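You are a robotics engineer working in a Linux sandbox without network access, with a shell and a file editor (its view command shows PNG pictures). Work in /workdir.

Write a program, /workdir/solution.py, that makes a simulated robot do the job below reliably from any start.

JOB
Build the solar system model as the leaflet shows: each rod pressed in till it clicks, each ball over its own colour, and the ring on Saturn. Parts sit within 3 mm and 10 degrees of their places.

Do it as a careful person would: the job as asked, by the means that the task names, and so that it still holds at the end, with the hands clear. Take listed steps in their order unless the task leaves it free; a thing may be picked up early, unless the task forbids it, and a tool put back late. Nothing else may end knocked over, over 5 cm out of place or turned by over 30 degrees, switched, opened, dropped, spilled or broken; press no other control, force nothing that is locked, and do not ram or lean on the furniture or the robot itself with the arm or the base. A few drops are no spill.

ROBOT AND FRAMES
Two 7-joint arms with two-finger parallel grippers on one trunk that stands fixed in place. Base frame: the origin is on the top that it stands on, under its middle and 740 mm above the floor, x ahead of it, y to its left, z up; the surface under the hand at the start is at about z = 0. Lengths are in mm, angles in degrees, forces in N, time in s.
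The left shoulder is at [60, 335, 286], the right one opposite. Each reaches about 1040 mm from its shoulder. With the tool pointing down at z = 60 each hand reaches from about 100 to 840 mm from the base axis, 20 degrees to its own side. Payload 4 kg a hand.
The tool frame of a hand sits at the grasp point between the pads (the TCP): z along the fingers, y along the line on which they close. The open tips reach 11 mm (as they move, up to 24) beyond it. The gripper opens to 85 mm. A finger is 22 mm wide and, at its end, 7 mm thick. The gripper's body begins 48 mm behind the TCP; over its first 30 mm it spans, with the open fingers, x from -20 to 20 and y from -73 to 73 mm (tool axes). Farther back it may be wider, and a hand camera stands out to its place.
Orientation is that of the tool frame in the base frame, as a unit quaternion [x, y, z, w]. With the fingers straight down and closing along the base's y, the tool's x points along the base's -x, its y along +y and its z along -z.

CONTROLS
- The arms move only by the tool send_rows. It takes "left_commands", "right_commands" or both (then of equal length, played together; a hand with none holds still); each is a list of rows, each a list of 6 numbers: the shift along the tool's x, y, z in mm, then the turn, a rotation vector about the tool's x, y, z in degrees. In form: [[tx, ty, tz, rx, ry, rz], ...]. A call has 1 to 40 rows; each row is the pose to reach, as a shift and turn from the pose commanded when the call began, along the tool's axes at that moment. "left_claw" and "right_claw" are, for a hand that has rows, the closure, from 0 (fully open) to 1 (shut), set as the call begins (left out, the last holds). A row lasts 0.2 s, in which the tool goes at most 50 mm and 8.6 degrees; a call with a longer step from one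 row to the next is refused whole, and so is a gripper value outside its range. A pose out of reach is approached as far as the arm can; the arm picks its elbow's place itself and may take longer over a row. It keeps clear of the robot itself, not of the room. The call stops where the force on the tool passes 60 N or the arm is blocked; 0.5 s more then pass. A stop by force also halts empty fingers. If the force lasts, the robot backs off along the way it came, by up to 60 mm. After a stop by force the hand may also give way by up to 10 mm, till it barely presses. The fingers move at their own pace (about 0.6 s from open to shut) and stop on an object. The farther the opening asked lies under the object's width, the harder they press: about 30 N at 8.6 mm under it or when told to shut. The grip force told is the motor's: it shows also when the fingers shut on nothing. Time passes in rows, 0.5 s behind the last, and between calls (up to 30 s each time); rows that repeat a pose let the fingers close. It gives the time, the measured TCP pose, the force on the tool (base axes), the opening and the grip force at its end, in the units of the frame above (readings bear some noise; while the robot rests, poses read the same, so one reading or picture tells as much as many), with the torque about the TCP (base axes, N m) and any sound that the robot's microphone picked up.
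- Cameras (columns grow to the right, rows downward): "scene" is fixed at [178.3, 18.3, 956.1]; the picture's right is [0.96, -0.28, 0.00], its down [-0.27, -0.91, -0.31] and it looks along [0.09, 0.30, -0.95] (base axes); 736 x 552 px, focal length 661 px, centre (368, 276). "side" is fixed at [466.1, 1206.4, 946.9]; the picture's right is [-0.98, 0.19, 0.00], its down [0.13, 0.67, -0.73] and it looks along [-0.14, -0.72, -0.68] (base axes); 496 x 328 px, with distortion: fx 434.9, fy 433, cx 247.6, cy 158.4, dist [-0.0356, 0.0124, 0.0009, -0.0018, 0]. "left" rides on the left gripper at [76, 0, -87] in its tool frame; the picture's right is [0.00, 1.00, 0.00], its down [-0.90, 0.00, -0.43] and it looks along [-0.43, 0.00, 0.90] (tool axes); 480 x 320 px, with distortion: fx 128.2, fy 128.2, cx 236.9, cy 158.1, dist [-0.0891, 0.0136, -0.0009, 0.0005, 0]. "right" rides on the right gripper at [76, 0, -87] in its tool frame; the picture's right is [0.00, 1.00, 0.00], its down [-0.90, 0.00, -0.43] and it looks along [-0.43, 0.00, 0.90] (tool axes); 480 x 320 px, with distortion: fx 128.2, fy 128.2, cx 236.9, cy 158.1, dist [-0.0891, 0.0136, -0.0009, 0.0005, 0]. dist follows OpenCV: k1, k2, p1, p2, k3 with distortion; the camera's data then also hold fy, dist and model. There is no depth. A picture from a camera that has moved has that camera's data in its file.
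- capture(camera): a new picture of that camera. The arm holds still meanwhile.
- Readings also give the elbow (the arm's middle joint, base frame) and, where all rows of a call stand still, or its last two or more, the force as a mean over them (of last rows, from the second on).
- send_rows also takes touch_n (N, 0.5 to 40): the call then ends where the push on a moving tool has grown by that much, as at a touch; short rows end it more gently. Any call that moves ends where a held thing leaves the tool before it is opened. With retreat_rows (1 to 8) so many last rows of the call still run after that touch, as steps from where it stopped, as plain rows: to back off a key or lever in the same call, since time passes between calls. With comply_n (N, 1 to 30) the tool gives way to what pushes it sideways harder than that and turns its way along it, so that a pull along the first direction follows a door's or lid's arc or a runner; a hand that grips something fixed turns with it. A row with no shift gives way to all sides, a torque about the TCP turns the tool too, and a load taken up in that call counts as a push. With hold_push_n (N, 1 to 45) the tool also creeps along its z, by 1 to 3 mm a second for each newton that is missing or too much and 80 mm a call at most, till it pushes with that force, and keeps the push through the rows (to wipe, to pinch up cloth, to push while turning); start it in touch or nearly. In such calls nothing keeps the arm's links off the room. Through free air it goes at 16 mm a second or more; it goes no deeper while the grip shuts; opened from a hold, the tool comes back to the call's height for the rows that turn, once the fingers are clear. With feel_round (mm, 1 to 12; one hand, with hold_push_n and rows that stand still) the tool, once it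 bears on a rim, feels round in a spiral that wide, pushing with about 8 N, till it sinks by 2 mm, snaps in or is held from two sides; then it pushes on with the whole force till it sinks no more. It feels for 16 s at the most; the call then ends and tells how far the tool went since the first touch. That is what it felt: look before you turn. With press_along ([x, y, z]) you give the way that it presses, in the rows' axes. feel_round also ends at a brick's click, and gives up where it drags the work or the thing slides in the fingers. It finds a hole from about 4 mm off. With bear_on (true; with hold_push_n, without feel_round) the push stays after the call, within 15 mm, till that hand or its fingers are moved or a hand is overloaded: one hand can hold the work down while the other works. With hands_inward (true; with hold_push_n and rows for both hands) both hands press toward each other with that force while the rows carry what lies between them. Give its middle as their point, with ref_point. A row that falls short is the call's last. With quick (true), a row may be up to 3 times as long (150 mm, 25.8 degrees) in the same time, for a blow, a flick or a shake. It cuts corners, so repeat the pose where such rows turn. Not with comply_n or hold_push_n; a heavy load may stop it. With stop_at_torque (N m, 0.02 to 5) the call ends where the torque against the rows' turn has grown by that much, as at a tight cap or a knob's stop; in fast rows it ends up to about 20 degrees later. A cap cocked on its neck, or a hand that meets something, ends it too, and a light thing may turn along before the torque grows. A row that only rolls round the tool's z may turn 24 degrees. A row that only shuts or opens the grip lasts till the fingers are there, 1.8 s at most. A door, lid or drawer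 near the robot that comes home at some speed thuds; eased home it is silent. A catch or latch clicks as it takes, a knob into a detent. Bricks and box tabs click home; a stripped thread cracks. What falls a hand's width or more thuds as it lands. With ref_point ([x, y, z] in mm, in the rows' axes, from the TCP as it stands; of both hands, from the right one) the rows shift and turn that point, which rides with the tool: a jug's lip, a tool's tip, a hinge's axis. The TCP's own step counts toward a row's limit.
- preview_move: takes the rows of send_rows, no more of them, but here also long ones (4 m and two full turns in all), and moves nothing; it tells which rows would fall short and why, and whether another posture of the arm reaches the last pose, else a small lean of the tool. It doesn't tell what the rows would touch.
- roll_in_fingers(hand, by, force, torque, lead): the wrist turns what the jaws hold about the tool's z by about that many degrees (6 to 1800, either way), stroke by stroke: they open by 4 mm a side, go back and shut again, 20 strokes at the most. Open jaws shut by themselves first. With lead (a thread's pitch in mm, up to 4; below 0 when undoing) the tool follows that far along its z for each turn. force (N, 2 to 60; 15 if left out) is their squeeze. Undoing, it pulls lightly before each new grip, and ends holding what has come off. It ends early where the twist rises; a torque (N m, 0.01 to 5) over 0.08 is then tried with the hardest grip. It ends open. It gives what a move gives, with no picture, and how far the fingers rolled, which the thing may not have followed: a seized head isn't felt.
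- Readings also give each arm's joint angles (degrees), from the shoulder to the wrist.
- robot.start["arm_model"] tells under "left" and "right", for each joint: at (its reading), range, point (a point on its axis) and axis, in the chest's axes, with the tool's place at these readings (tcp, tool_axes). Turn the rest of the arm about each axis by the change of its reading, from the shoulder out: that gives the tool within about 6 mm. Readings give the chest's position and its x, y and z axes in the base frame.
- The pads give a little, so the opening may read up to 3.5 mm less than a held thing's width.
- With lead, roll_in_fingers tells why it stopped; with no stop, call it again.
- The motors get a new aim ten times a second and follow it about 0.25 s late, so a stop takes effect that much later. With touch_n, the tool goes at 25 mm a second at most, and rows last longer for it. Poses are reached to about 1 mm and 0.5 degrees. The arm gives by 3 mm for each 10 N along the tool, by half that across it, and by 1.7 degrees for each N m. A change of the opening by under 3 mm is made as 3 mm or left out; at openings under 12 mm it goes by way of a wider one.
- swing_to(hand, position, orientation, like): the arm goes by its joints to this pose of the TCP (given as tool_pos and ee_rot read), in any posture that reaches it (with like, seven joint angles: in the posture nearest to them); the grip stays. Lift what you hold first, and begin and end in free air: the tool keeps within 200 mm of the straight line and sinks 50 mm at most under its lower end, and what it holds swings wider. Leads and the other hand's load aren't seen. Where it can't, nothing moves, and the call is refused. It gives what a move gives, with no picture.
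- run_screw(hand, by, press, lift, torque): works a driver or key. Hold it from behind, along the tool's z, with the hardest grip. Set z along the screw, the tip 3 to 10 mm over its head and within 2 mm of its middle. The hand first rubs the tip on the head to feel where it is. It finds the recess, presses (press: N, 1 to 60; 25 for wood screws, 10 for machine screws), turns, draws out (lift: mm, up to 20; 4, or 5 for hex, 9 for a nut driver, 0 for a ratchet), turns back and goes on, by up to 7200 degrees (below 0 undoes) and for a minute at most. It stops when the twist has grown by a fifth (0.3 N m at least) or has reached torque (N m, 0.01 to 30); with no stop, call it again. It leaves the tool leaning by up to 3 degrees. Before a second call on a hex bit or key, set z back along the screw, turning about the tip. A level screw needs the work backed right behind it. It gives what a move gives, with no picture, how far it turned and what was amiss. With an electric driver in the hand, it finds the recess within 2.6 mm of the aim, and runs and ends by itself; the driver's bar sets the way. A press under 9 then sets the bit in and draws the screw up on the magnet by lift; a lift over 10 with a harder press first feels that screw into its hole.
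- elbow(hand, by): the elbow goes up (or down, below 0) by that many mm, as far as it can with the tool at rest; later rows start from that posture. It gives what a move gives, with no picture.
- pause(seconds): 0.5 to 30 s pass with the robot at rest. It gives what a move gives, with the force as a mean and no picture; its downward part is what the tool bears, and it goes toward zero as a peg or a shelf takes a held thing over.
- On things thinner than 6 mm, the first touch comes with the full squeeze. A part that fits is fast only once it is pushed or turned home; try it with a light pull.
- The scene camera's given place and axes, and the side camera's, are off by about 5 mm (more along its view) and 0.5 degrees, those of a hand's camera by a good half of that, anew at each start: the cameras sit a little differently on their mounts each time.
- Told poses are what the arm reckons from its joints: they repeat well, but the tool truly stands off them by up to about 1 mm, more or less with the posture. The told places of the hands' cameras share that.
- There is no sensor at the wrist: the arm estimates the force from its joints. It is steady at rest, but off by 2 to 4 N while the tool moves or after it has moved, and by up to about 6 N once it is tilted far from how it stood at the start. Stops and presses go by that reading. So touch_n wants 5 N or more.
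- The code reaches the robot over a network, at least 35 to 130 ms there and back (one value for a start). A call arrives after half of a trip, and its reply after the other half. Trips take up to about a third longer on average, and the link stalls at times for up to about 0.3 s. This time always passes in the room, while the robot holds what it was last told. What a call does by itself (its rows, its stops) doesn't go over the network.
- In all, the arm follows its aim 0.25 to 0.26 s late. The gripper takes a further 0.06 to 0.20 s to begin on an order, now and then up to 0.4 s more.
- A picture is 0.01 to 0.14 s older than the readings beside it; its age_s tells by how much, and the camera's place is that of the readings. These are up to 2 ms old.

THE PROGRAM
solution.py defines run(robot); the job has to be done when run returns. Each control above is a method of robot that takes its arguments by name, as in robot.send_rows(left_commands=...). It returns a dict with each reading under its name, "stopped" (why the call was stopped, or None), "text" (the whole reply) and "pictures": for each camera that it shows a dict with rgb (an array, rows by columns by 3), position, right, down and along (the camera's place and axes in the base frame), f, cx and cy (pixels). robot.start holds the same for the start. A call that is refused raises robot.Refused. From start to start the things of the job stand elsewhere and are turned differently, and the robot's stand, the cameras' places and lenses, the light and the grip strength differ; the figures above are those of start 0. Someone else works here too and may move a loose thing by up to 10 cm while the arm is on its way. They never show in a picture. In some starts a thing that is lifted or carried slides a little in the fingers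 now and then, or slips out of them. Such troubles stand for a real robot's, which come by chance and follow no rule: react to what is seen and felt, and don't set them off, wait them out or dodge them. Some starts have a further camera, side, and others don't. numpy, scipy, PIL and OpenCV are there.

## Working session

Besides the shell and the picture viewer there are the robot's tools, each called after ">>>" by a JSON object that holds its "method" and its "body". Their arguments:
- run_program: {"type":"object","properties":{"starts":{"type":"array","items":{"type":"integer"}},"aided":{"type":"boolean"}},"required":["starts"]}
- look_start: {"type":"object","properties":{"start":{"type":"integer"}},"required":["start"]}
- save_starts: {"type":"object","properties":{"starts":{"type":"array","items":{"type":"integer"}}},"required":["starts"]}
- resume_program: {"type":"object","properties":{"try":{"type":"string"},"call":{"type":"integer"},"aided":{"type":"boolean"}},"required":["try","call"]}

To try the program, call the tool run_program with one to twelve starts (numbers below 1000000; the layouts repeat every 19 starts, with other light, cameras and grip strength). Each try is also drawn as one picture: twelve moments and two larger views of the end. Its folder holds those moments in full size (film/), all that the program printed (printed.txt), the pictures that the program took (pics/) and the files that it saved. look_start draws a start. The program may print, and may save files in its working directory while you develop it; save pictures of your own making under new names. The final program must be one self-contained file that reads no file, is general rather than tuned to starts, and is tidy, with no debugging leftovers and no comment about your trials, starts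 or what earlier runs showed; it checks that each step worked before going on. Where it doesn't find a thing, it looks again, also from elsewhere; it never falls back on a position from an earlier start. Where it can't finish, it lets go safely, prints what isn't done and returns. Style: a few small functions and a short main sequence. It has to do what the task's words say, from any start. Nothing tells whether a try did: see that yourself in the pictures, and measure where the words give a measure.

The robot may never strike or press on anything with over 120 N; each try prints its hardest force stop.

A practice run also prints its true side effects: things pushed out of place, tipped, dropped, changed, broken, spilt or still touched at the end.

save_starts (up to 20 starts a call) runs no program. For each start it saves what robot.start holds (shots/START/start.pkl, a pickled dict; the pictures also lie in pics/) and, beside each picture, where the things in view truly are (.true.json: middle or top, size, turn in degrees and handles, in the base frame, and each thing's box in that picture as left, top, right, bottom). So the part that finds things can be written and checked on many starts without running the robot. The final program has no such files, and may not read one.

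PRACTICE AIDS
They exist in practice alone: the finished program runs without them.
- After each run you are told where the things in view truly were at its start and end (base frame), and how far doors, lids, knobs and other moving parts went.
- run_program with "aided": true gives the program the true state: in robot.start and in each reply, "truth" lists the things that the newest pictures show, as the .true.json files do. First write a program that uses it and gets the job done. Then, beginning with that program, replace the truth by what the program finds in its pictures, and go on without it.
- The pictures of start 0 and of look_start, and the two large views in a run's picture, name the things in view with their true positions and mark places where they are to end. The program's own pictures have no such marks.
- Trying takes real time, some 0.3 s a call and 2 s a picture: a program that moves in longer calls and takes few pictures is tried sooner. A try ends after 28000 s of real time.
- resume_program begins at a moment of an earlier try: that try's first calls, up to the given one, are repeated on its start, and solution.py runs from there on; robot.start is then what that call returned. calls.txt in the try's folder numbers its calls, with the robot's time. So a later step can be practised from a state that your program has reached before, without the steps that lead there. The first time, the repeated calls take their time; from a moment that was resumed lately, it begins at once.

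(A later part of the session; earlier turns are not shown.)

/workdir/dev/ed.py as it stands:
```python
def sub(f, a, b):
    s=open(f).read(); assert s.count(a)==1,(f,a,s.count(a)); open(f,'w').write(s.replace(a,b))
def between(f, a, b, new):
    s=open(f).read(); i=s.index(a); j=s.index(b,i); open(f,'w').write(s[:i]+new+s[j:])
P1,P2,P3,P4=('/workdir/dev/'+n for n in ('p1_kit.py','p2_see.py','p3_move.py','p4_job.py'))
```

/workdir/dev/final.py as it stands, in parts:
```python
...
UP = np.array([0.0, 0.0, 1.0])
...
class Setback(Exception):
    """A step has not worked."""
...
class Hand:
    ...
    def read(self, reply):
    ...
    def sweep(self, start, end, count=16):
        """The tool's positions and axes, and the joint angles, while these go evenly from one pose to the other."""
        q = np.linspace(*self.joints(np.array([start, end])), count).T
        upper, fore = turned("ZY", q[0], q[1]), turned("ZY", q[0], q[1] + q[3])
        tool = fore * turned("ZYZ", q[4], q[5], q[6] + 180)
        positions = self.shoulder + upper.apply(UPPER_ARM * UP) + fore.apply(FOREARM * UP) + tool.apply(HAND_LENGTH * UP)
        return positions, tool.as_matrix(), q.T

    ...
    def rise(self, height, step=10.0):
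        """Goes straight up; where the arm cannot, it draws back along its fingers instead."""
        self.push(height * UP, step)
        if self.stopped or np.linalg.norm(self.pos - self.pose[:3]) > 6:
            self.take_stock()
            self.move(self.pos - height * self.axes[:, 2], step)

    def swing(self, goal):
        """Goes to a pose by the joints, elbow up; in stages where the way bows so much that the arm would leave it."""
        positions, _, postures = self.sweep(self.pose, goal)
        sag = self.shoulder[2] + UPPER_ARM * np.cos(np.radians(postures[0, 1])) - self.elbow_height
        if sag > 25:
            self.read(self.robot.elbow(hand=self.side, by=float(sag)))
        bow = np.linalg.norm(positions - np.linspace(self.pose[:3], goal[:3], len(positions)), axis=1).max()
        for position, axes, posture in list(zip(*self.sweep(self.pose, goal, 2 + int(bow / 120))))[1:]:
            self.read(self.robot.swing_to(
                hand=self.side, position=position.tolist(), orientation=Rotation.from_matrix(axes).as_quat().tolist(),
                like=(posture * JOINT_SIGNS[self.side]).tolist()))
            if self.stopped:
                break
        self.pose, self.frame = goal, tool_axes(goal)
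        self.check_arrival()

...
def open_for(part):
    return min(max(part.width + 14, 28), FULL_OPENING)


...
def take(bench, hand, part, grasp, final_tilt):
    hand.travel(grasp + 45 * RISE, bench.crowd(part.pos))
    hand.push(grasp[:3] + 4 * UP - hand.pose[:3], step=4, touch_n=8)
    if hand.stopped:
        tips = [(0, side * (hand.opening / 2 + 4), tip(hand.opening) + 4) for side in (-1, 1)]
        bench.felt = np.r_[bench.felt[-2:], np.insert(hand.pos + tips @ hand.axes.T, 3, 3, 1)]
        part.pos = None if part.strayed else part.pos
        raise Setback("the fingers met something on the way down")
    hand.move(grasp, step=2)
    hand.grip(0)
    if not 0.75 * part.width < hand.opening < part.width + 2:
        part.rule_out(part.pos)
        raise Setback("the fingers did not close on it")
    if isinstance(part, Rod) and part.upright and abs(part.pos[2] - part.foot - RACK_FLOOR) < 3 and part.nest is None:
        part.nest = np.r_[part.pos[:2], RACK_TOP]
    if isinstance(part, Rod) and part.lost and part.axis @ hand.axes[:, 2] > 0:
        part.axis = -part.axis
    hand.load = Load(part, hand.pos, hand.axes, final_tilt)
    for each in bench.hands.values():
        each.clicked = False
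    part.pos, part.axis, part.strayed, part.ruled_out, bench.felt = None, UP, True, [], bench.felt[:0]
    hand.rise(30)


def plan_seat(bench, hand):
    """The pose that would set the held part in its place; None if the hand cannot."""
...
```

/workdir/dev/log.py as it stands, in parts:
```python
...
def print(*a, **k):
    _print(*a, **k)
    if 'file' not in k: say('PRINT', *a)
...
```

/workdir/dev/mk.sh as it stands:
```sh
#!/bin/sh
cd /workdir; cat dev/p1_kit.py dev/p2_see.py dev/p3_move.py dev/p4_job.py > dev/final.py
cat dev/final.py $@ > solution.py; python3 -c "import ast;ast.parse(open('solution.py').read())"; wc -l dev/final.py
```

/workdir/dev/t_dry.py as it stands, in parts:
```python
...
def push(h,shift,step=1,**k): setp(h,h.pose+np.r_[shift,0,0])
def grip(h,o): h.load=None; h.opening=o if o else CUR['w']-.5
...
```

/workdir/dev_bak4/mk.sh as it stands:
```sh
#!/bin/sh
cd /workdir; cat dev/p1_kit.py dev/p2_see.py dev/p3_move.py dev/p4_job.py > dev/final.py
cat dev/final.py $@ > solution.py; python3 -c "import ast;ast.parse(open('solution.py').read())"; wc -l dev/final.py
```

```bash
cd /workdir && cat > tmp/e.py <<'E'
exec(open('dev/ed.py').read())
sub(P3,'''"""Goes to a pose by the joints, elbow up; in stages where the way bows so much that the arm would leave it."""''',
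 '''"""Goes to a pose by the joints, elbow up; in stages where the way bows much or a load is turned far."""''')
sub(P3,'''        for position, axes, posture in list(zip(*self.sweep(self.pose, goal, 2 + int(bow / 120))))[1:]:
''','''        turn = np.ptp(postures, axis=0).max() if self.load else 0
        for position, axes, posture in list(zip(*self.sweep(self.pose, goal, 2 + int(max(bow, turn) / 120))))[1:]:
''')
sub(P4,'''        raise Setback("the fingers did not close on it")
    if isinstance(part, Rod) and part.upright''','''        raise Setback("the fingers did not close on it")
    if isinstance(part, Rod) and part.upright''')
sub(P4,'''    hand.rise(30)


def plan_seat''','''    hand.push(12 * UP, step=4, touch_n=22)
    if hand.stopped:
        hand.grip(open_for(part))
        raise Setback("it does not come loose")
    hand.rise(18)


def plan_seat''')
E
python3 tmp/e.py && sh dev/mk.sh dev/log.py && python3 dev/t_dry.py 2 18 | cut -c1-160; rm -f runs/02[5-9]*/pics/* runs/030*/pics/*; du -sh runs; df -h /workdir | tail -1
```

```text
1353 dev/final.py
2 swings 124 vias 4 bend 140.6 27s nep:r40 ura:r30 mar:r35 ear:r18 ven:r30 mer:r30 sat:r25 jup:r30 sun:r35
   neptune ball r [ 49. 208.  98. 165.  40.]->[236. 247. 233.  30.  40.] loose 16@15 body 2@0 bounds 65
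18 swings 123 vias 4 bend 140.2 27s nep:r35 ura:r30 mar:r40 ear:r18 ven:r35 mer:r30 sat:r30 jup:r30 sun:r35
   neptune ball r [ 48. 207.  69. 135.  35.]->[273. 241. 193.  22.  35.] loose 12@6 body 12@28 bounds 52
633M	runs
/dev/vda        252G  2.2G   80G   3% /
```

>>> {"method": "run_program", "body": {"starts": [101,102,103,104,105,106,107,108], "aided": false}}

```text
start 101: the program ran to its end; ended at 1005 s after 568 calls; force stops 0; side effects: none; picture: runs/031_start101/film.png
truly, at the start (base frame, mm): orbit disc middle [313.0, 364.0, 12.0], turned -140.0 degrees; sun ball middle [217.0, 139.0, 39.0], turned -135.0 degrees; mercury ball middle [116.0, 170.0, 23.0], turned -120.0 degrees; venus ball middle [11.0, 175.0, 25.0], turned -135.0 degrees; earth ball middle [166.0, 88.0, 26.0], turned -135.0 degrees; mars ball middle [89.0, 233.0, 24.0], turned -120.0 degrees; jupiter ball middle [115.0, 37.0, 35.0], turned -135.0 degrees; saturn ball middle [55.0, 98.0, 30.0], turned -135.0 degrees; uranus ball middle [157.0, 199.0, 28.0], turned -135.0 degrees; neptune ball middle [46.0, 209.0, 28.0], turned -135.0 degrees; planet ring middle [560.0, 439.0, 17.0], turned 135.0 degrees; long rod middle [460.0, 467.0, 57.0], turned 135.0 degrees; medium rod middle [417.0, 509.0, 46.0], turned 135.0 degrees; medium rod middle [453.0, 544.0, 46.0], turned 135.0 degrees; medium rod middle [488.0, 580.0, 46.0], turned 135.0 degrees; short rod middle [375.0, 552.0, 35.0], turned 135.0 degrees
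truly, at the end (base frame, mm): orbit disc middle [313.0, 364.0, 12.0], turned -140.0 degrees; sun ball middle [313.0, 365.0, 118.0], turned 143.0 degrees; mercury ball middle [295.0, 419.0, 87.0], turned 133.0 degrees; venus ball middle [286.0, 305.0, 86.0], turned 90.0 degrees; earth ball middle [384.0, 372.0, 86.0], turned 68.0 degrees; mars ball middle [233.0, 361.0, 64.0], turned -143.0 degrees; jupiter ball middle [365.0, 294.0, 114.0], turned 120.0 degrees; saturn ball middle [360.0, 448.0, 108.0], turned 105.0 degrees; uranus ball middle [224.0, 419.0, 64.0], turned -72.0 degrees; neptune ball middle [223.0, 298.0, 64.0], turned 98.0 degrees; planet ring middle [361.0, 448.0, 108.0], turned 143.0 degrees; long rod middle [360.0, 448.0, 60.0], turned 142.0 degrees; medium rod middle [385.0, 371.0, 49.0], turned 143.0 degrees; medium rod middle [286.0, 305.0, 49.0], turned 45.0 degrees; medium rod middle [295.0, 419.0, 49.0], turned 75.0 degrees; short rod middle [223.0, 298.0, 38.0], turned -23.0 degrees
The model is built.
end 1063 s real, cpu 68

start 102: the program ran to its end; ended at 1315 s after 758 calls; force stops 0; side effects: none; picture: runs/031_start102/film.png
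truly, at the start (base frame, mm): orbit disc middle [332.0, 364.0, 12.0], turned -129.0 degrees; sun ball middle [217.0, 139.0, 39.0], turned -135.0 degrees; mercury ball middle [112.0, 125.0, 23.0], turned -108.0 degrees; venus ball middle [4.0, 182.0, 25.0], turned -141.0 degrees; earth ball middle [166.0, 88.0, 26.0], turned -135.0 degrees; mars ball middle [116.0, 226.0, 24.0], turned -138.0 degrees; jupiter ball middle [115.0, 37.0, 35.0], turned -135.0 degrees; saturn ball middle [55.0, 98.0, 30.0], turned -135.0 degrees; uranus ball middle [157.0, 199.0, 28.0], turned -135.0 degrees; neptune ball middle [46.0, 209.0, 28.0], turned -135.0 degrees; planet ring middle [562.0, 435.0, 17.0], turned 135.0 degrees; long rod middle [460.0, 467.0, 57.0], turned 135.0 degrees; medium rod middle [417.0, 509.0, 46.0], turned 135.0 degrees; medium rod middle [453.0, 544.0, 46.0], turned 135.0 degrees; medium rod middle [488.0, 580.0, 46.0], turned 135.0 degrees; short rod middle [375.0, 552.0, 35.0], turned 135.0 degrees
truly, at the end (base frame, mm): orbit disc middle [332.0, 364.0, 12.0], turned -129.0 degrees; sun ball middle [332.0, 365.0, 118.0], turned 150.0 degrees; mercury ball middle [304.0, 416.0, 87.0], turned -153.0 degrees; venus ball middle [316.0, 301.0, 86.0], turned 42.0 degrees; earth ball middle [401.0, 384.0, 86.0], turned -105.0 degrees; mars ball middle [253.0, 347.0, 64.0], turned 163.0 degrees; jupiter ball middle [396.0, 303.0, 114.0], turned 104.0 degrees; saturn ball middle [363.0, 455.0, 108.0], turned 75.0 degrees; uranus ball middle [235.0, 403.0, 64.0], turned 150.0 degrees; neptune ball middle [255.0, 283.0, 64.0], turned 135.0 degrees; planet ring middle [364.0, 455.0, 108.0], turned 145.0 degrees; long rod middle [364.0, 455.0, 60.0],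 turned 143.0 degrees; medium rod middle [401.0, 384.0, 49.0], turned 135.0 degrees; medium rod middle [316.0, 301.0, 49.0], turned 34.0 degrees; medium rod middle [304.0, 415.0, 49.0], turned 67.0 degrees; short rod middle [255.0, 283.0, 38.0], turned 44.0 degrees
venus ball: it slipped out of the fingers
The model is built.
end 1401 s real, cpu 91

start 103: the program ran to its end; ended at 1431 s after 821 calls; force stops 0; side effects: none; picture: runs/031_start103/film.png
truly, at the start (base frame, mm): orbit disc middle [322.0, 338.0, 12.0], turned -137.0 degrees; sun ball middle [217.0, 139.0, 39.0], turned -135.0 degrees; mercury ball middle [121.0, 147.0, 23.0], turned -146.0 degrees; venus ball middle [18.0, 162.0, 25.0], turned -130.0 degrees; earth ball middle [166.0, 88.0, 26.0], turned -135.0 degrees; mars ball middle [105.0, 247.0, 24.0], turned -143.0 degrees; jupiter ball middle [115.0, 37.0, 35.0], turned -135.0 degrees; saturn ball middle [55.0, 98.0, 30.0], turned -135.0 degrees; uranus ball middle [157.0, 199.0, 28.0], turned -135.0 degrees; neptune ball middle [46.0, 209.0, 28.0], turned -135.0 degrees; planet ring middle [562.0, 435.0, 17.0], turned 135.0 degrees; long rod middle [460.0, 467.0, 57.0], turned 135.0 degrees; medium rod middle [417.0, 509.0, 46.0], turned 135.0 degrees; medium rod middle [453.0, 544.0, 46.0], turned 135.0 degrees; medium rod middle [488.0, 580.0, 46.0], turned 135.0 degrees; short rod middle [375.0, 552.0, 35.0], turned 135.0 degrees
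truly, at the end (base frame, mm): orbit disc middle [322.0, 338.0, 12.0], turned -137.0 degrees; sun ball middle [322.0, 339.0, 118.0], turned 150.0 degrees; mercury ball middle [301.0, 392.0, 87.0], turned 132.0 degrees; venus ball middle [298.0, 278.0, 86.0], turned 155.0 degrees; earth ball middle [394.0, 349.0, 86.0], turned 76.0 degrees; mars ball middle [243.0, 331.0, 64.0], turned -167.0 degrees; jupiter ball middle [378.0, 271.0, 114.0], turned 120.0 degrees; saturn ball middle [365.0, 424.0, 108.0], turned 75.0 degrees; uranus ball middle [231.0, 389.0, 64.0], turned 158.0 degrees; neptune ball middle [236.0, 268.0, 64.0], turned 97.0 degrees; planet ring middle [366.0, 424.0, 108.0], turned 142.0 degrees; long rod middle [365.0, 424.0, 60.0], turned 135.0 degrees; medium rod middle [393.0, 349.0, 49.0], turned 135.0 degrees; medium rod middle [298.0, 278.0, 49.0], turned 37.0 degrees; medium rod middle [301.0, 392.0, 49.0], turned 67.0 degrees; short rod middle [236.0, 267.0, 38.0], turned 22.0 degrees
white rod of mars: it slipped out of the fingers
white rod of mars: it did not click, so it is tried the other way up
The model is built.
end 1414 s real, cpu 90

start 104: the program ran to its end; ended at 1011 s after 592 calls; force stops 0; side effects: none; picture: runs/031_start104/film.png
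truly, at the start (base frame, mm): orbit disc middle [325.0, 307.0, 12.0], turned -128.0 degrees; sun ball middle [217.0, 139.0, 39.0], turned -135.0 degrees; mercury ball middle [140.0, 143.0, 23.0], turned -120.0 degrees; venus ball middle [20.0, 169.0, 25.0], turned -135.0 degrees; earth ball middle [166.0, 88.0, 26.0], turned -135.0 degrees; mars ball middle [123.0, 243.0, 24.0], turned -157.0 degrees; jupiter ball middle [115.0, 37.0, 35.0], turned -135.0 degrees; saturn ball middle [55.0, 98.0, 30.0], turned -135.0 degrees; uranus ball middle [157.0, 199.0, 28.0], turned -135.0 degrees; neptune ball middle [46.0, 209.0, 28.0], turned -135.0 degrees; planet ring middle [562.0, 435.0, 17.0], turned 135.0 degrees; long rod middle [460.0, 467.0, 57.0], turned 135.0 degrees; medium rod middle [417.0, 509.0, 46.0], turned 135.0 degrees; medium rod middle [453.0, 544.0, 46.0], turned 135.0 degrees; medium rod middle [488.0, 580.0, 46.0], turned 135.0 degrees; short rod middle [375.0, 552.0, 35.0], turned 135.0 degrees
truly, at the end (base frame, mm): orbit disc middle [325.0, 307.0, 12.0], turned -128.0 degrees; sun ball middle [325.0, 308.0, 118.0], turned 120.0 degrees; mercury ball middle [296.0, 358.0, 87.0], turned 172.0 degrees; venus ball middle [310.0, 244.0, 86.0], turned 172.0 degrees; earth ball middle [394.0, 329.0, 86.0], turned -98.0 degrees; mars ball middle [247.0, 288.0, 64.0], turned -179.0 degrees; jupiter ball middle [390.0, 249.0, 114.0], turned 119.0 degrees; saturn ball middle [355.0, 399.0, 108.0], turned 79.0 degrees; uranus ball middle [227.0, 343.0, 64.0], turned 128.0 degrees; neptune ball middle [250.0, 224.0, 64.0], turned 82.0 degrees; planet ring middle [356.0, 399.0, 108.0], turned 147.0 degrees; long rod middle [354.0, 398.0, 60.0],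 turned 135.0 degrees; medium rod middle [394.0, 328.0, 49.0], turned 135.0 degrees; medium rod middle [310.0, 244.0, 49.0], turned 30.0 degrees; medium rod middle [296.0, 357.0, 49.0], turned 60.0 degrees; short rod middle [250.0, 224.0, 38.0], turned 105.0 degrees
The model is built.
end 1116 s real, cpu 67

start 105: the program ran to its end; ended at 1069 s after 625 calls; force stops 0; side effects: none; picture: runs/031_start105/film.png
truly, at the start (base frame, mm): orbit disc middle [351.0, 322.0, 12.0], turned -148.0 degrees; sun ball middle [217.0, 139.0, 39.0], turned -135.0 degrees; mercury ball middle [134.0, 118.0, 23.0], turned -132.0 degrees; venus ball middle [11.0, 156.0, 25.0], turned -156.0 degrees; earth ball middle [166.0, 88.0, 26.0], turned -135.0 degrees; mars ball middle [113.0, 241.0, 24.0], turned -120.0 degrees; jupiter ball middle [115.0, 37.0, 35.0], turned -135.0 degrees; saturn ball middle [55.0, 98.0, 30.0], turned -135.0 degrees; uranus ball middle [157.0, 199.0, 28.0], turned -135.0 degrees; neptune ball middle [46.0, 209.0, 28.0], turned -135.0 degrees; planet ring middle [562.0, 435.0, 17.0], turned 135.0 degrees; long rod middle [460.0, 467.0, 57.0], turned 135.0 degrees; medium rod middle [417.0, 509.0, 46.0], turned 135.0 degrees; medium rod middle [453.0, 544.0, 46.0], turned 135.0 degrees; medium rod middle [488.0, 580.0, 46.0], turned 135.0 degrees; short rod middle [375.0, 552.0, 35.0], turned 135.0 degrees
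truly, at the end (base frame, mm): orbit disc middle [351.0, 322.0, 12.0], turned -148.0 degrees; sun ball middle [351.0, 322.0, 118.0], turned 143.0 degrees; mercury ball middle [341.0, 379.0, 87.0], turned 139.0 degrees; venus ball middle [316.0, 268.0, 86.0], turned 100.0 degrees; earth ball middle [423.0, 319.0, 86.0], turned -90.0 degrees; mars ball middle [272.0, 330.0, 64.0], turned 165.0 degrees; jupiter ball middle [393.0, 244.0, 114.0], turned 120.0 degrees; saturn ball middle [410.0, 398.0, 108.0], turned 77.0 degrees; uranus ball middle [272.0, 389.0, 64.0], turned 143.0 degrees; neptune ball middle [253.0, 269.0, 64.0], turned -120.0 degrees; planet ring middle [410.0, 397.0, 108.0], turned 128.0 degrees; long rod middle [410.0, 398.0, 60.0], turned 128.0 degrees; medium rod middle [423.0, 318.0, 49.0], turned 135.0 degrees; medium rod middle [316.0, 268.0, 49.0], turned 119.0 degrees; medium rod middle [341.0, 379.0, 49.0], turned 135.0 degrees; short rod middle [252.0, 269.0, 38.0], turned 38.0 degrees
The model is built.
end 1131 s real, cpu 67

start 106: the program ran to its end; ended at 1348 s after 765 calls; force stops 0; side effects: none; picture: runs/031_start106/film.png
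truly, at the start (base frame, mm): orbit disc middle [320.0, 351.0, 12.0], turned -140.0 degrees; sun ball middle [217.0, 139.0, 39.0], turned -135.0 degrees; mercury ball middle [96.0, 160.0, 23.0], turned -150.0 degrees; venus ball middle [3.0, 182.0, 25.0], turned -133.0 degrees; earth ball middle [166.0, 88.0, 26.0], turned -135.0 degrees; mars ball middle [109.0, 229.0, 24.0], turned -132.0 degrees; jupiter ball middle [115.0, 37.0, 35.0], turned -135.0 degrees; saturn ball middle [55.0, 98.0, 30.0], turned -135.0 degrees; uranus ball middle [157.0, 199.0, 28.0], turned -135.0 degrees; neptune ball middle [46.0, 209.0, 28.0], turned -135.0 degrees; planet ring middle [562.0, 435.0, 17.0], turned 135.0 degrees; long rod middle [460.0, 467.0, 57.0], turned 135.0 degrees; medium rod middle [417.0, 509.0, 46.0], turned 135.0 degrees; medium rod middle [453.0, 544.0, 46.0], turned 135.0 degrees; medium rod middle [488.0, 580.0, 46.0], turned 135.0 degrees; short rod middle [375.0, 552.0, 35.0], turned 135.0 degrees
truly, at the end (base frame, mm): orbit disc middle [320.0, 351.0, 12.0], turned -140.0 degrees; sun ball middle [320.0, 351.0, 118.0], turned 145.0 degrees; mercury ball middle [302.0, 406.0, 87.0], turned 159.0 degrees; venus ball middle [292.0, 292.0, 86.0], turned 147.0 degrees; earth ball middle [391.0, 357.0, 86.0], turned 176.0 degrees; mars ball middle [240.0, 349.0, 64.0], turned -162.0 degrees; jupiter ball middle [370.0, 280.0, 114.0], turned 97.0 degrees; saturn ball middle [368.0, 434.0, 108.0], turned 106.0 degrees; uranus ball middle [232.0, 407.0, 64.0], turned 150.0 degrees; neptune ball middle [229.0, 286.0, 64.0], turned 98.0 degrees; planet ring middle [369.0, 434.0, 108.0], turned 136.0 degrees; long rod middle [368.0, 434.0, 60.0], turned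 134.0 degrees; medium rod middle [391.0, 357.0, 49.0], turned 135.0 degrees; medium rod middle [292.0, 292.0, 49.0], turned -53.0 degrees; medium rod middle [302.0, 406.0, 49.0], turned 67.0 degrees; long rod middle [371.0, 279.0, 60.0], turned 106.0 degrees
earth ball: it slipped out of the fingers
earth ball: it does not go in
The model is built.
end 1366 s real, cpu 76

start 107: the program ran to its end; ended at 1102 s after 639 calls; force stops 0; side effects: none; picture: runs/031_start107/film.png
truly, at the start (base frame, mm): orbit disc middle [314.0, 302.0, 12.0], turned -141.0 degrees; sun ball middle [217.0, 139.0, 39.0], turned -135.0 degrees; mercury ball middle [93.0, 140.0, 23.0], turned -129.0 degrees; venus ball middle [21.0, 154.0, 25.0], turned -148.0 degrees; earth ball middle [166.0, 88.0, 26.0], turned -135.0 degrees; mars ball middle [104.0, 223.0, 24.0], turned -154.0 degrees; jupiter ball middle [115.0, 37.0, 35.0], turned -135.0 degrees; saturn ball middle [55.0, 98.0, 30.0], turned -135.0 degrees; uranus ball middle [157.0, 199.0, 28.0], turned -135.0 degrees; neptune ball middle [46.0, 209.0, 28.0], turned -135.0 degrees; planet ring middle [562.0, 435.0, 17.0], turned 135.0 degrees; long rod middle [460.0, 467.0, 57.0], turned 135.0 degrees; medium rod middle [417.0, 509.0, 46.0], turned 135.0 degrees; medium rod middle [453.0, 544.0, 46.0], turned 135.0 degrees; medium rod middle [488.0, 580.0, 46.0], turned 135.0 degrees; short rod middle [375.0, 552.0, 35.0], turned 135.0 degrees
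truly, at the end (base frame, mm): orbit disc middle [314.0, 302.0, 12.0], turned -141.0 degrees; sun ball middle [314.0, 302.0, 118.0], turned 150.0 degrees; mercury ball middle [298.0, 357.0, 87.0], turned 118.0 degrees; venus ball middle [286.0, 243.0, 86.0], turned 160.0 degrees; earth ball middle [386.0, 307.0, 86.0], turned -105.0 degrees; mars ball middle [235.0, 301.0, 64.0], turned 58.0 degrees; jupiter ball middle [364.0, 229.0, 114.0], turned 128.0 degrees; saturn ball middle [364.0, 384.0, 108.0], turned 68.0 degrees; uranus ball middle [228.0, 359.0, 64.0], turned -75.0 degrees; neptune ball middle [223.0, 237.0, 64.0], turned -121.0 degrees; planet ring middle [365.0, 384.0, 108.0], turned 128.0 degrees; long rod middle [364.0, 384.0, 60.0], turned 127.0 degrees; medium rod middle [386.0, 306.0, 49.0], turned 128.0 degrees; medium rod middle [286.0, 243.0, 49.0], turned 30.0 degrees; medium rod middle [298.0, 357.0, 49.0], turned 150.0 degrees; short rod middle [222.0, 238.0, 38.0], turned 22.0 degrees
mars ball: the fingers did not close on it
saturn ball: it does not seem to sit right
The model is built.
end 1173 s real, cpu 79

start 108: the program ran to its end; ended at 982 s after 580 calls; force stops 0; side effects: none; picture: runs/031_start108/film.png
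truly, at the start (base frame, mm): orbit disc middle [325.0, 369.0, 12.0], turned -134.0 degrees; sun ball middle [217.0, 139.0, 39.0], turned -135.0 degrees; mercury ball middle [68.0, 163.0, 23.0], turned -147.0 degrees; venus ball middle [8.0, 149.0, 25.0], turned -115.0 degrees; earth ball middle [166.0, 88.0, 26.0], turned -135.0 degrees; mars ball middle [112.0, 244.0, 24.0], turned -162.0 degrees; jupiter ball middle [115.0, 37.0, 35.0], turned -135.0 degrees; saturn ball middle [55.0, 98.0, 30.0], turned -135.0 degrees; uranus ball middle [157.0, 199.0, 28.0], turned -135.0 degrees; neptune ball middle [46.0, 209.0, 28.0], turned -135.0 degrees; planet ring middle [562.0, 435.0, 17.0], turned 135.0 degrees; long rod middle [460.0, 467.0, 57.0], turned 135.0 degrees; medium rod middle [417.0, 509.0, 46.0], turned 135.0 degrees; medium rod middle [453.0, 544.0, 46.0], turned 135.0 degrees; medium rod middle [488.0, 580.0, 46.0], turned 135.0 degrees; short rod middle [375.0, 552.0, 35.0], turned 135.0 degrees
truly, at the end (base frame, mm): orbit disc middle [325.0, 369.0, 12.0], turned -134.0 degrees; sun ball middle [325.0, 370.0, 118.0], turned 150.0 degrees; mercury ball middle [301.0, 422.0, 87.0], turned 129.0 degrees; venus ball middle [304.0, 308.0, 86.0], turned 139.0 degrees; earth ball middle [395.0, 384.0, 86.0], turned -113.0 degrees; mars ball middle [246.0, 357.0, 64.0], turned 154.0 degrees; jupiter ball middle [384.0, 305.0, 114.0], turned 105.0 degrees; saturn ball middle [363.0, 458.0, 108.0], turned 75.0 degrees; uranus ball middle [231.0, 414.0, 64.0], turned 149.0 degrees; neptune ball middle [242.0, 294.0, 64.0], turned 135.0 degrees; planet ring middle [363.0, 458.0, 108.0], turned 142.0 degrees; long rod middle [363.0, 457.0, 60.0],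 turned 142.0 degrees; medium rod middle [395.0, 384.0, 49.0], turned 143.0 degrees; medium rod middle [304.0, 308.0, 49.0], turned 45.0 degrees; medium rod middle [301.0, 422.0, 49.0], turned 75.0 degrees; short rod middle [242.0, 294.0, 38.0], turned 37.0 degrees
The model is built.
end 1031 s real, cpu 65
```

```bash
cd /workdir; for d in runs/031_* runs/025_*; do echo "$d snaps $(grep -c 'heard.*snap' $d/trace.txt) thuds $(grep -c 'thud' $d/trace.txt) refused $(grep -c REFUSED $d/trace.txt) maxhops $(grep ' hops' $d/trace.txt | awk '{print NF-3}' | sort -n | tail -3 | tr '\n' ' ')"; done; echo; awk '/== mars ball/{f=1} /== earth ball/{f=0} /== saturn ball/{f=1} /== jupiter ball/{f=0} f' runs/031_start107/trace.txt | cut -c1-200
```

```text
runs/031_start101 snaps 9 thuds 0 refused 0 maxhops 1 1 1 
runs/031_start102 snaps 9 thuds 0 refused 0 maxhops 2 3 6 
runs/031_start103 snaps 9 thuds 0 refused 0 maxhops 1 1 8 
runs/031_start104 snaps 9 thuds 0 refused 0 maxhops 2 2 2 
runs/031_start105 snaps 9 thuds 0 refused 0 maxhops 4 4 6 
runs/031_start106 snaps 9 thuds 0 refused 0 maxhops 3 9 14 
runs/031_start107 snaps 9 thuds 0 refused 0 maxhops 1 2 4 
runs/031_start108 snaps 9 thuds 0 refused 0 maxhops 1 1 1 
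runs/025_start13 snaps 9 thuds 0 refused 0 maxhops 2 2 3 
runs/025_start14 snaps 9 thuds 0 refused 0 maxhops 14 14 15 
runs/025_start17 snaps 9 thuds 1 refused 0 maxhops 3 8 25 
runs/025_start18 snaps 9 thuds 0 refused 0 maxhops 2 2 7 

[379 641] == mars ball
[388 654]    fit 3v score 0.60 sup 0.68 [103.1 223.3  23.8]  moved [-0.7  0.3  0.3] true None
[392 662] PRINT mars ball: the fingers did not close on it
[394 665]    via right [105.9 218.5  84.5 120.   30. ] [185.8 -11.5 130.  120.   30. ] [ 220. -110.  330.   55.    0.]
[396 676] == mars ball
[397 676]    disc [-1.2 -0.1 -0.8 -0.4]
[398 676]    search 0.95 [123.  153.   23.5] [0.0, 0.0, 1.0] None
[401 683]    via right [112.6 153.   82.6 180.  -10. ] [181.5  93.7 130.   52.5 -36. ] [144.5 181.  102.1  52.5 -36. ]
[405 692]    via right [144.5 181.   72.1  52.5 -36. ] [225.9  98.5 250.  277.5 -36. ] [133.   77.2 128.7 277.5 -36. ]
[419 720]    fit 6v score 0.77 sup 0.85 [122.9 151.3  24.2]  moved [-0.6  0.3  0.6] true None
[419 720]    hole 6v dark 0.19 tilt 67 [-0.71, -0.59, 0.39] believed [0.0, 0.0, 1.0] true None
[420 722]    via right [131.3 146.7 112.6 322.5 -10. ] [223.3 144.6 190.  202.5  25. ] [146.4 209.7  80.9 202.5  25. ]
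[430 745]    fit 3v score 0.87 sup 0.94 [122.7 151.7  24.6]  moved [-0.7 -0.1  1. ] true None
[437 756]    took right [126.6 153.3  69.6 202.5  25. ] open 25.7 hold [-2.4 -0.  15.3] 25.0
[437 756]    via right [126.6 153.3 129.6 202.5  25. ] [273.2 199.7 190.   52.5  25. ] [232.8 296.2 133.5  52.5  25. ]
[442 770]    fit 1v score 0.87 sup 0.86 [234.1 299.1 118.2]  moved [-0.8 -0.8 -0.3] true None
[442 770]    disc [-0.5 -0.   0.6  0.1]
[442 770]    seat [233.1 296.8  79.3  52.5  25. ]
[444 776]    hops (-0.2,0.7)0.2n
[447 780]    fit 1v score 0.87 sup 0.92 [235.  299.5  64.3]  moved [ 0.1  0.1 -0.1] true None
[523 904] == saturn ball
[530 917]    fit 2v score 0.41 sup 0.57 [55.4 97.4 29.1]  moved [0.8 0.4 0.1] true None
[538 929]    took right [ 56.   98.   67.6 225.   18. ] open 43.5 hold [-1.6  0.   8.2] 17.8
[538 929]    via right [ 56.   98.   97.6 225.   18. ] [209.2 117.1 190.   67.5  17.8] [363.3 382.  176.3  67.5  17.8]
[543 944]    fit 1v score 0.41 sup 0.58 [362.5 382.7 168.2]  moved [-1.7 -0.   0.7] true None
[543 944]    disc [ 0.3  0.1 -0.3 -0.2]
[543 944]    seat [365.5 382.  117.3  67.5  17.8]
[545 951]    hops (-1.0,0.1)-0.4
[548 954]    fit 1v score 0.41 sup 0.65 [364.7 382.8 112.5]  moved [ 0.5 -0.1  3.5] true None
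[548 954] PRINT saturn ball: it does not seem to sit right
[551 962] == saturn ball
[558 971]    fit 3v score 0.53 sup 0.78 [364.2 382.6 111. ]  moved [ 0.  -0.4  2. ] true None
```

```bash
cd /workdir && awk '/== venus ball/{f=1} /== mercury ball/{f=0} f' runs/031_start102/trace.txt | grep -v "  disc\|  seat\|  via"| cut -c1-200; echo; awk '/== earth ball/{f=1} /== venus ball/{f=0} f' runs/031_start106/trace.txt | grep -v "  disc\|  seat\|  via" | cut -c1-260;  echo; awk '/== white rod of mars/{f=1} /== grey rod of earth/{f=0} f' runs/031_start103/trace.txt | grep -v "  disc\|  seat\|  via" | cut -c1-200
```

```text
[464 763] == venus ball
[471 782]    fit 2v score 0.77 sup 0.98 [  4.  181.7  24.4]  moved [ 0.   0.5 -0.2] true None
[477 794]    took right [ 10.  182.5  69.  187.5  35. ] open 27.2 hold [-3.1 -0.  15.6] 35.0
[478 796]    ! stopped (right hand): the held thing left the tool; the commanded pose is now the measured one
[478 796] PRINT venus ball: it slipped out of the fingers
[481 807] == venus ball
[483 807]    search 0.47 [342.  129.   12.6] [0.0, 0.0, 1.0] None
[505 858]    fit 6v score 0.54 sup 0.83 [343.7 130.3  13.4]  moved [0.2 0.8 0.8] true None
[505 858]    hole 6v dark 1.28 tilt 156 [-0.01, 0.4, -0.92] believed [0.0, 0.0, 1.0] true None
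[505 858]    turn right [336.8 137.2  27.5 135.  -32. ] 52.0
[518 879]    fit 3v score 0.66 sup 0.89 [343.4 130.6  13.8] [-0.01, 0.4, -0.92] moved [-0.8 -0.2 -0.2] true None
[518 879]    turn right [336.8 137.2  27.4 135.  -32. ] 52.0
[526 891]    took right [336.8 137.2  57.4 135.  -32. ] open 27.5 hold [-0.9 -0.  16. ] 130.3
[534 912]    put [285.2 160.8  73.2  30.   31.2] [291.5 164.8  14. ] [0.96, 0.24, -0.15]
[558 957]    fit 6v score 0.50 sup 0.82 [290.  172.   13.4] [0.96, 0.24, -0.15] moved [-0.5 -0.9 -0.6] true None
[558 957]    hole 6v dark 0.06 tilt 55 [-0.25, 0.78, 0.58] believed [0.96, 0.24, -0.15] true None
[558 957]    turn left [301.1 173.4  26.9   7.5 -38. ] 52.0
[568 974]    fit 2v score 0.57 sup 0.83 [288.  172.2  12.3] [0.97, 0.16, -0.15] moved [-1.  -0.2 -1.7] true None
[568 974]    turn left [300.2 173.8  27.2   7.5 -38. ] 52.0
[576 985]    took left [300.2 173.8  57.2   7.5 -38. ] open 27.2 hold [-0.4 -0.  19.2] 60.9
[583 1006]    put [529.4 552.5  91.1 270.   52. ] [529.2 538.1  34. ] [0.0, 0.0, 1.0]
[602 1044]    fit 6v score 0.59 sup 0.88 [527.8 539.6  36.2]  moved [-0.9  0.  -0.4] true None
[602 1044]    hole 6v dark 0.11 tilt 63 [0.39, 0.8, 0.46] believed [0.0, 0.0, 1.0] true None
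[612 1055]    fit 3v score 0.74 sup 0.95 [528.  539.   35.6]  moved [-0.3  0.4 -1. ] true None
[619 1065]    took left [524.4 541.8  81.4 322.5  25. ] open 27.5 hold [-3.1 -0.  16.1] 25.1
[622 1069]    fit 1v score 0.74 sup 0.89 [315.5 301.9 141.6]  moved [0.  0.1 0.1] true None
[624 1075]    hops (0.6,0.0)-0.7
[627 1078]    fit 1v score 0.74 sup 0.91 [315.3 301.   86.5]  moved [ 0.1 -0.3  0.3] true None

[434 749] == earth ball
[444 766]    fit 3v score 0.80 sup 1.00 [166.1  88.9  26.2]  moved [-0.5  2.   0.5] true None
[452 790]    took right [169.1  90.1  69.3 202.5  25. ] open 29.6 hold [-2.3 -0.  13. ] 24.7
[453 791]    ! stopped in row 4 (right hand): the held thing left the tool; the commanded pose is now the measured one
[453 791] PRINT earth ball: it slipped out of the fingers
[456 802] == earth ball
[458 802]    search 0.77 [195.  108.   25.7] [0.0, 0.0, 1.0] None
[480 843]    fit 6v score 0.73 sup 0.97 [194.1 103.   26.8]  moved [1.1 1.  1. ] true None
[480 843]    hole 6v dark 0.18 tilt 91 [-0.8, -0.6, -0.02] believed [0.0, 0.0, 1.0] true None
[489 865]    fit 2v score 0.78 sup 0.93 [194.3 103.7  27.4]  moved [ 1.2 -1.3  1.7] true None
[497 877]    took left [193.9 103.   68.4 240.  -10. ] open 29.6 hold [ 1.5 -0.  11.2] -10.1
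[501 884]    fit 1v score 0.78 sup 0.68 [392.4 355.8 143.8]  moved [ 1.1 -1.   1.1] true None
[543 932]    hops (0.3,-0.2)18.4 (-1.4,1.6)18.3 (-1.6,-1.0)18.3 (1.4,1.9)18.4 (1.4,-2.8)18.5 (3.1,-0.1)18.4 (-1.0,-3.2)18.5 (-3.5,0.6)18.3 (-0.2,3.9)17.8 (-3.1,-2.2)18.2 (0.8,0.2)18.3 (4.6,2.8)17.8 (-2.8,3.7)17.7 (4.1,-2.2)18.1
[543 932] PRINT earth ball: it does not go in
[550 952]    put [530.5 547.1  92.8 270.   52. ] [530.5 537.6  42.1] [-0.0, 0.88, 0.47]
[552 961] == earth ball
[569 990]    fit 6v score 0.70 sup 0.96 [530.1 537.4  38.2] [-0.0, 0.88, 0.47] moved [-1.  -0.6 -0.8] true None
[569 990]    hole 6v dark 0.66 tilt 74 [-0.54, 0.8, 0.27] believed [-0.0, 0.88, 0.47] true None
[569 990]    turn left [525.7 544.9  51.3 120.  -32. ] 42.0
[577 1008]    fit 3v score 0.76 sup 1.00 [530.7 537.3  38.2] [-0.54, 0.8, 0.27] moved [ 0.1  0.9 -0.8] true None
[577 1008]    turn left [526.3 544.9  51.3 120.  -32. ] 42.0
[584 1018]    took left [526.3 544.9  81.3 120.  -32. ] open 29.2 hold [-1.  -0.  16.1] 42.3
[587 1026]    fit 1v score 0.76 sup 0.86 [390.7 358.  141.6]  moved [ 0.1  0.7 -0.4] true None
[589 1033]    hops (0.1,0.7)-0.6
[592 1036]    fit 1v score 0.76 sup 0.95 [391.5 356.9  86.2]  moved [0.1 0.2 0.2] true None

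[86 205] == white rod of mars
[97 218]    fit 3v score 0.71 sup 0.98 [445.7 622.1  35. ]  moved [0.7 0.4 0. ] true None
[104 228]    took left [446.3 624.7  91.9  75.  -14. ] open 8.0 hold [ 3.8  0.  26.9] -14.0
[106 232]    ! stopped (left hand): the held thing left the tool; the commanded pose is now the measured one
[106 232] PRINT white rod of mars: it slipped out of the fingers
[109 238] == white rod of mars
[111 238]    search 0.86 [306. 354.  28.] [0.77, 0.64, 0.0] None
[128 267]    fit 6v score 0.89 sup 0.77 [306.4 354.8  28.5] [0.77, 0.64, -0.0] moved [ 1.4 -0.7  0.5] true None
[128 267]    turn left [324.7 370.1  51.2  39.9 -38. ] 52.0
[129 271]    turn left [324.7 370.1  51.2  39.9 -38. ] 52.0
[136 285]    took left [324.7 370.1  81.2  39.9 -38. ] open 8.0 hold [-4.5 -0.  33.1] 52.1
[163 325]    hops (-0.1,0.6)15.9 (-0.1,-0.2)15.9 (0.7,0.5)16.1 (-2.3,0.7)16.0 (1.7,-1.9)15.8 (-0.4,-2.1)15.9 (0.2,4.1)14.4 (-0.7,3.4)-2.1
[165 329]    put [439.  647.9 104.8 285.   52. ] [445.  625.5  35.9] [0.0, 0.0, 1.0]
[187 370]    fit 6v score 0.65 sup 0.96 [445.5 621.9  34.6]  moved [ 0.  -0.2 -0.4] true None
[197 389]    fit 3v score 0.64 sup 0.88 [445.1 620.6  34.9]  moved [ 0.6 -0.3 -0.1] true None
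[204 399]    took left [445.4 623.2  91.9  82.5 -14. ] open 8.0 hold [ 3.6  0.  27. ] -14.0
[210 412]    hops (-0.6,0.0)-0.6
[223 427]    press [  0. -15.] 13.2/-3 -0.3/-1 -0.7/6 -0.8/13 -0.8/22 -0.7/28 -0.7/34 -0.8/43 -0.9/49 10.7/-4
[223 427] PRINT white rod of mars: it did not click, so it is tried the other way up
[226 434] == white rod of mars
[245 464]    fit 6v score 0.63 sup 0.81 [242.7 330.8  38.2]  moved [0.6 0.2 0.2] true None
[245 464]    turn left [263.6 330.8  67.7   0.  -38. ] 52.0
[257 478]    fit 3v score 0.64 sup 0.87 [242.7 330.5  37.9]  moved [ 0.6 -0.2 -0.1] true None
[257 478]    turn left [263.6 330.5  67.4   0.  -38. ] 52.0
[265 489]    took left [263.6 330.5  97.4   0.  -38. ] open 8.0 hold [ 2.1  0.  36.1] 141.9
[273 510]    put [271.5 556.1  80.  300.   31.2] [282.3 538.3   5.9] [0.47, -0.81, -0.35]
[291 543]    fit 6v score 0.58 sup 0.79 [281.4 539.7   4.3] [-0.5, 0.87, -0.0] moved [ 0.1 -0.6  0.3] true None
[291 543]    turn left [293.3 519.   27.2 -60.2 -38. ] 52.0
[292 548]    turn left [293.3 519.   27.2 -60.2 -38. ] 52.0
[300 560]    took left [293.3 519.   57.2 -60.2 -38. ] open 8.0 hold [-4.4 -0.  32.8] 51.8
[305 577]    hops (0.3,-0.4)-3.2n
[307 580]    put [439.7 644.5 102.7 285.   52. ] [446.1 621.7  34.9] [0.0, 0.0, 1.0]
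[329 621]    fit 6v score 0.80 sup 0.95 [445.4 621.5  35.2]  moved [ 0.3 -0.7  0.2] true None
[339 640]    fit 3v score 0.74 sup 0.96 [445.2 621.2  34.5]  moved [ 0.8  0.7 -0.5] true None
[346 650]    took left [445.9 623.9  91.9  75.  -14. ] open 8.0 hold [ 3.5 -0.  27.4] -14.0
[352 662]    hops (-0.1,-0.1)0.7
[358 671]    ! heard: snap
[359 672]    press [  0. -15.] 13.2/-3 0.4/4 -0.9/9 10.6/-2
```

```bash
cd /workdir && cp -r dev dev_bak5 && python3 -m pyflakes dev/final.py 2>&1 | head; python3 - <<'E'
import re,ast
src=open('dev/final.py').read()
for i,l in enumerate(src.split('\n'),1):
    if len(l)>120: print(i,len(l),l.strip()[:150])
t=ast.parse(src)
names=set()
for n in ast.walk(t):
    if isinstance(n,(ast.FunctionDef,ast.ClassDef)): names.add(n.name)
for n in t.body:
    if isinstance(n,ast.Assign):
        names|={x.id for tt in n.targets for x in ast.walk(tt) if isinstance(x,ast.Name)}
    if isinstance(n,(ast.Import,ast.ImportFrom)): names|={a.asname or a.name for a in n.names}
print('used once:',[n for n in names if len(re.findall(r'\b'+n+r'\b',src))<2])
print('long:',sorted([(n.end_lineno-n.lineno+1,n.name) for n in ast.walk(t) if isinstance(n,ast.FunctionDef)])[-10:])
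print('no doc:',[n.name for n in t.body if isinstance(n,ast.FunctionDef) and not ast.get_docstring(n)])
E
```

```text
python3.13: No module named pyflakes
70 121 LEAFLET = Rotation.from_euler("x", -LEAFLET_SLOPE, degrees=True).apply(list(itertools.product(  # spheres behind its face
196 121 ledge = [circle(centre - LEDGE_DROP * UP, LEDGE_RADIUS, eye, count // 2)] if self.width > 2 * self.radius else []
419 125 logs = np.log([view.colours(view.project(foot + step * heading(poses[:, 3:] - 90))) + 15 for step in (-9, -3, 3, 7)])
510 121 (-11, 11, h, h + 7.5, t - 38, t), (-11, 11, h, h + 12, t - 42, t - 14), (-18, 18, h + 2, h + 30, t - 56, t - 38),
597 126 rise = np.arctan2(z, np.hypot(x, y)) + np.arccos((span ** 2 + UPPER_ARM ** 2 - FOREARM ** 2) / (2 * span * UPPER_ARM))
608 121 positions = self.shoulder + upper.apply(UPPER_ARM * UP) + fore.apply(FOREARM * UP) + tool.apply(HAND_LENGTH * UP)
614 127 excess = [abs(swing) - 90, 4 * (bend - 141), 35 - bend, 2 * (22 - flex), flex - 105, abs(twist) - 135, abs(roll) - 150]
695 129 (a, start), (b, end) = (cheapest((a + crossing(pose, via), pose) for a, pose in each) for each in (starts, ends))
852 122 cells = np.r_[bench.places(part, area, step), on_the_model if part.strayed and part.upright else on_the_model[:0]]
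927 122 poses, spheres, hand.mount = poses_at(bench.disc[:3], [5, 0, 135], range(-20, 41, 10)), bench.obstacles(), np.zeros(6)
1213 125 """Where the part's middle could be set, with a cost: on or in an emptied rack hole, where it stays, or on free table."""
used once: ['run']
long: [(17, 'travel'), (19, 'examine'), (19, 'fetch'), (20, 'lower_in'), (21, 'fit'), (22, 'carry'), (22, 'route'), (24, 'plan_turn'), (24, 'press_home'), (26, 'take')]
no doc: ['unit', 'heading', 'bearing', 'joined', 'grid', 'around', 'turned', 'on_table', 'find_disc', 'get_ready', 'open_for', 'best_pose', 'plan_grasp', 'take', 'put_down', 'install', 'run']
```

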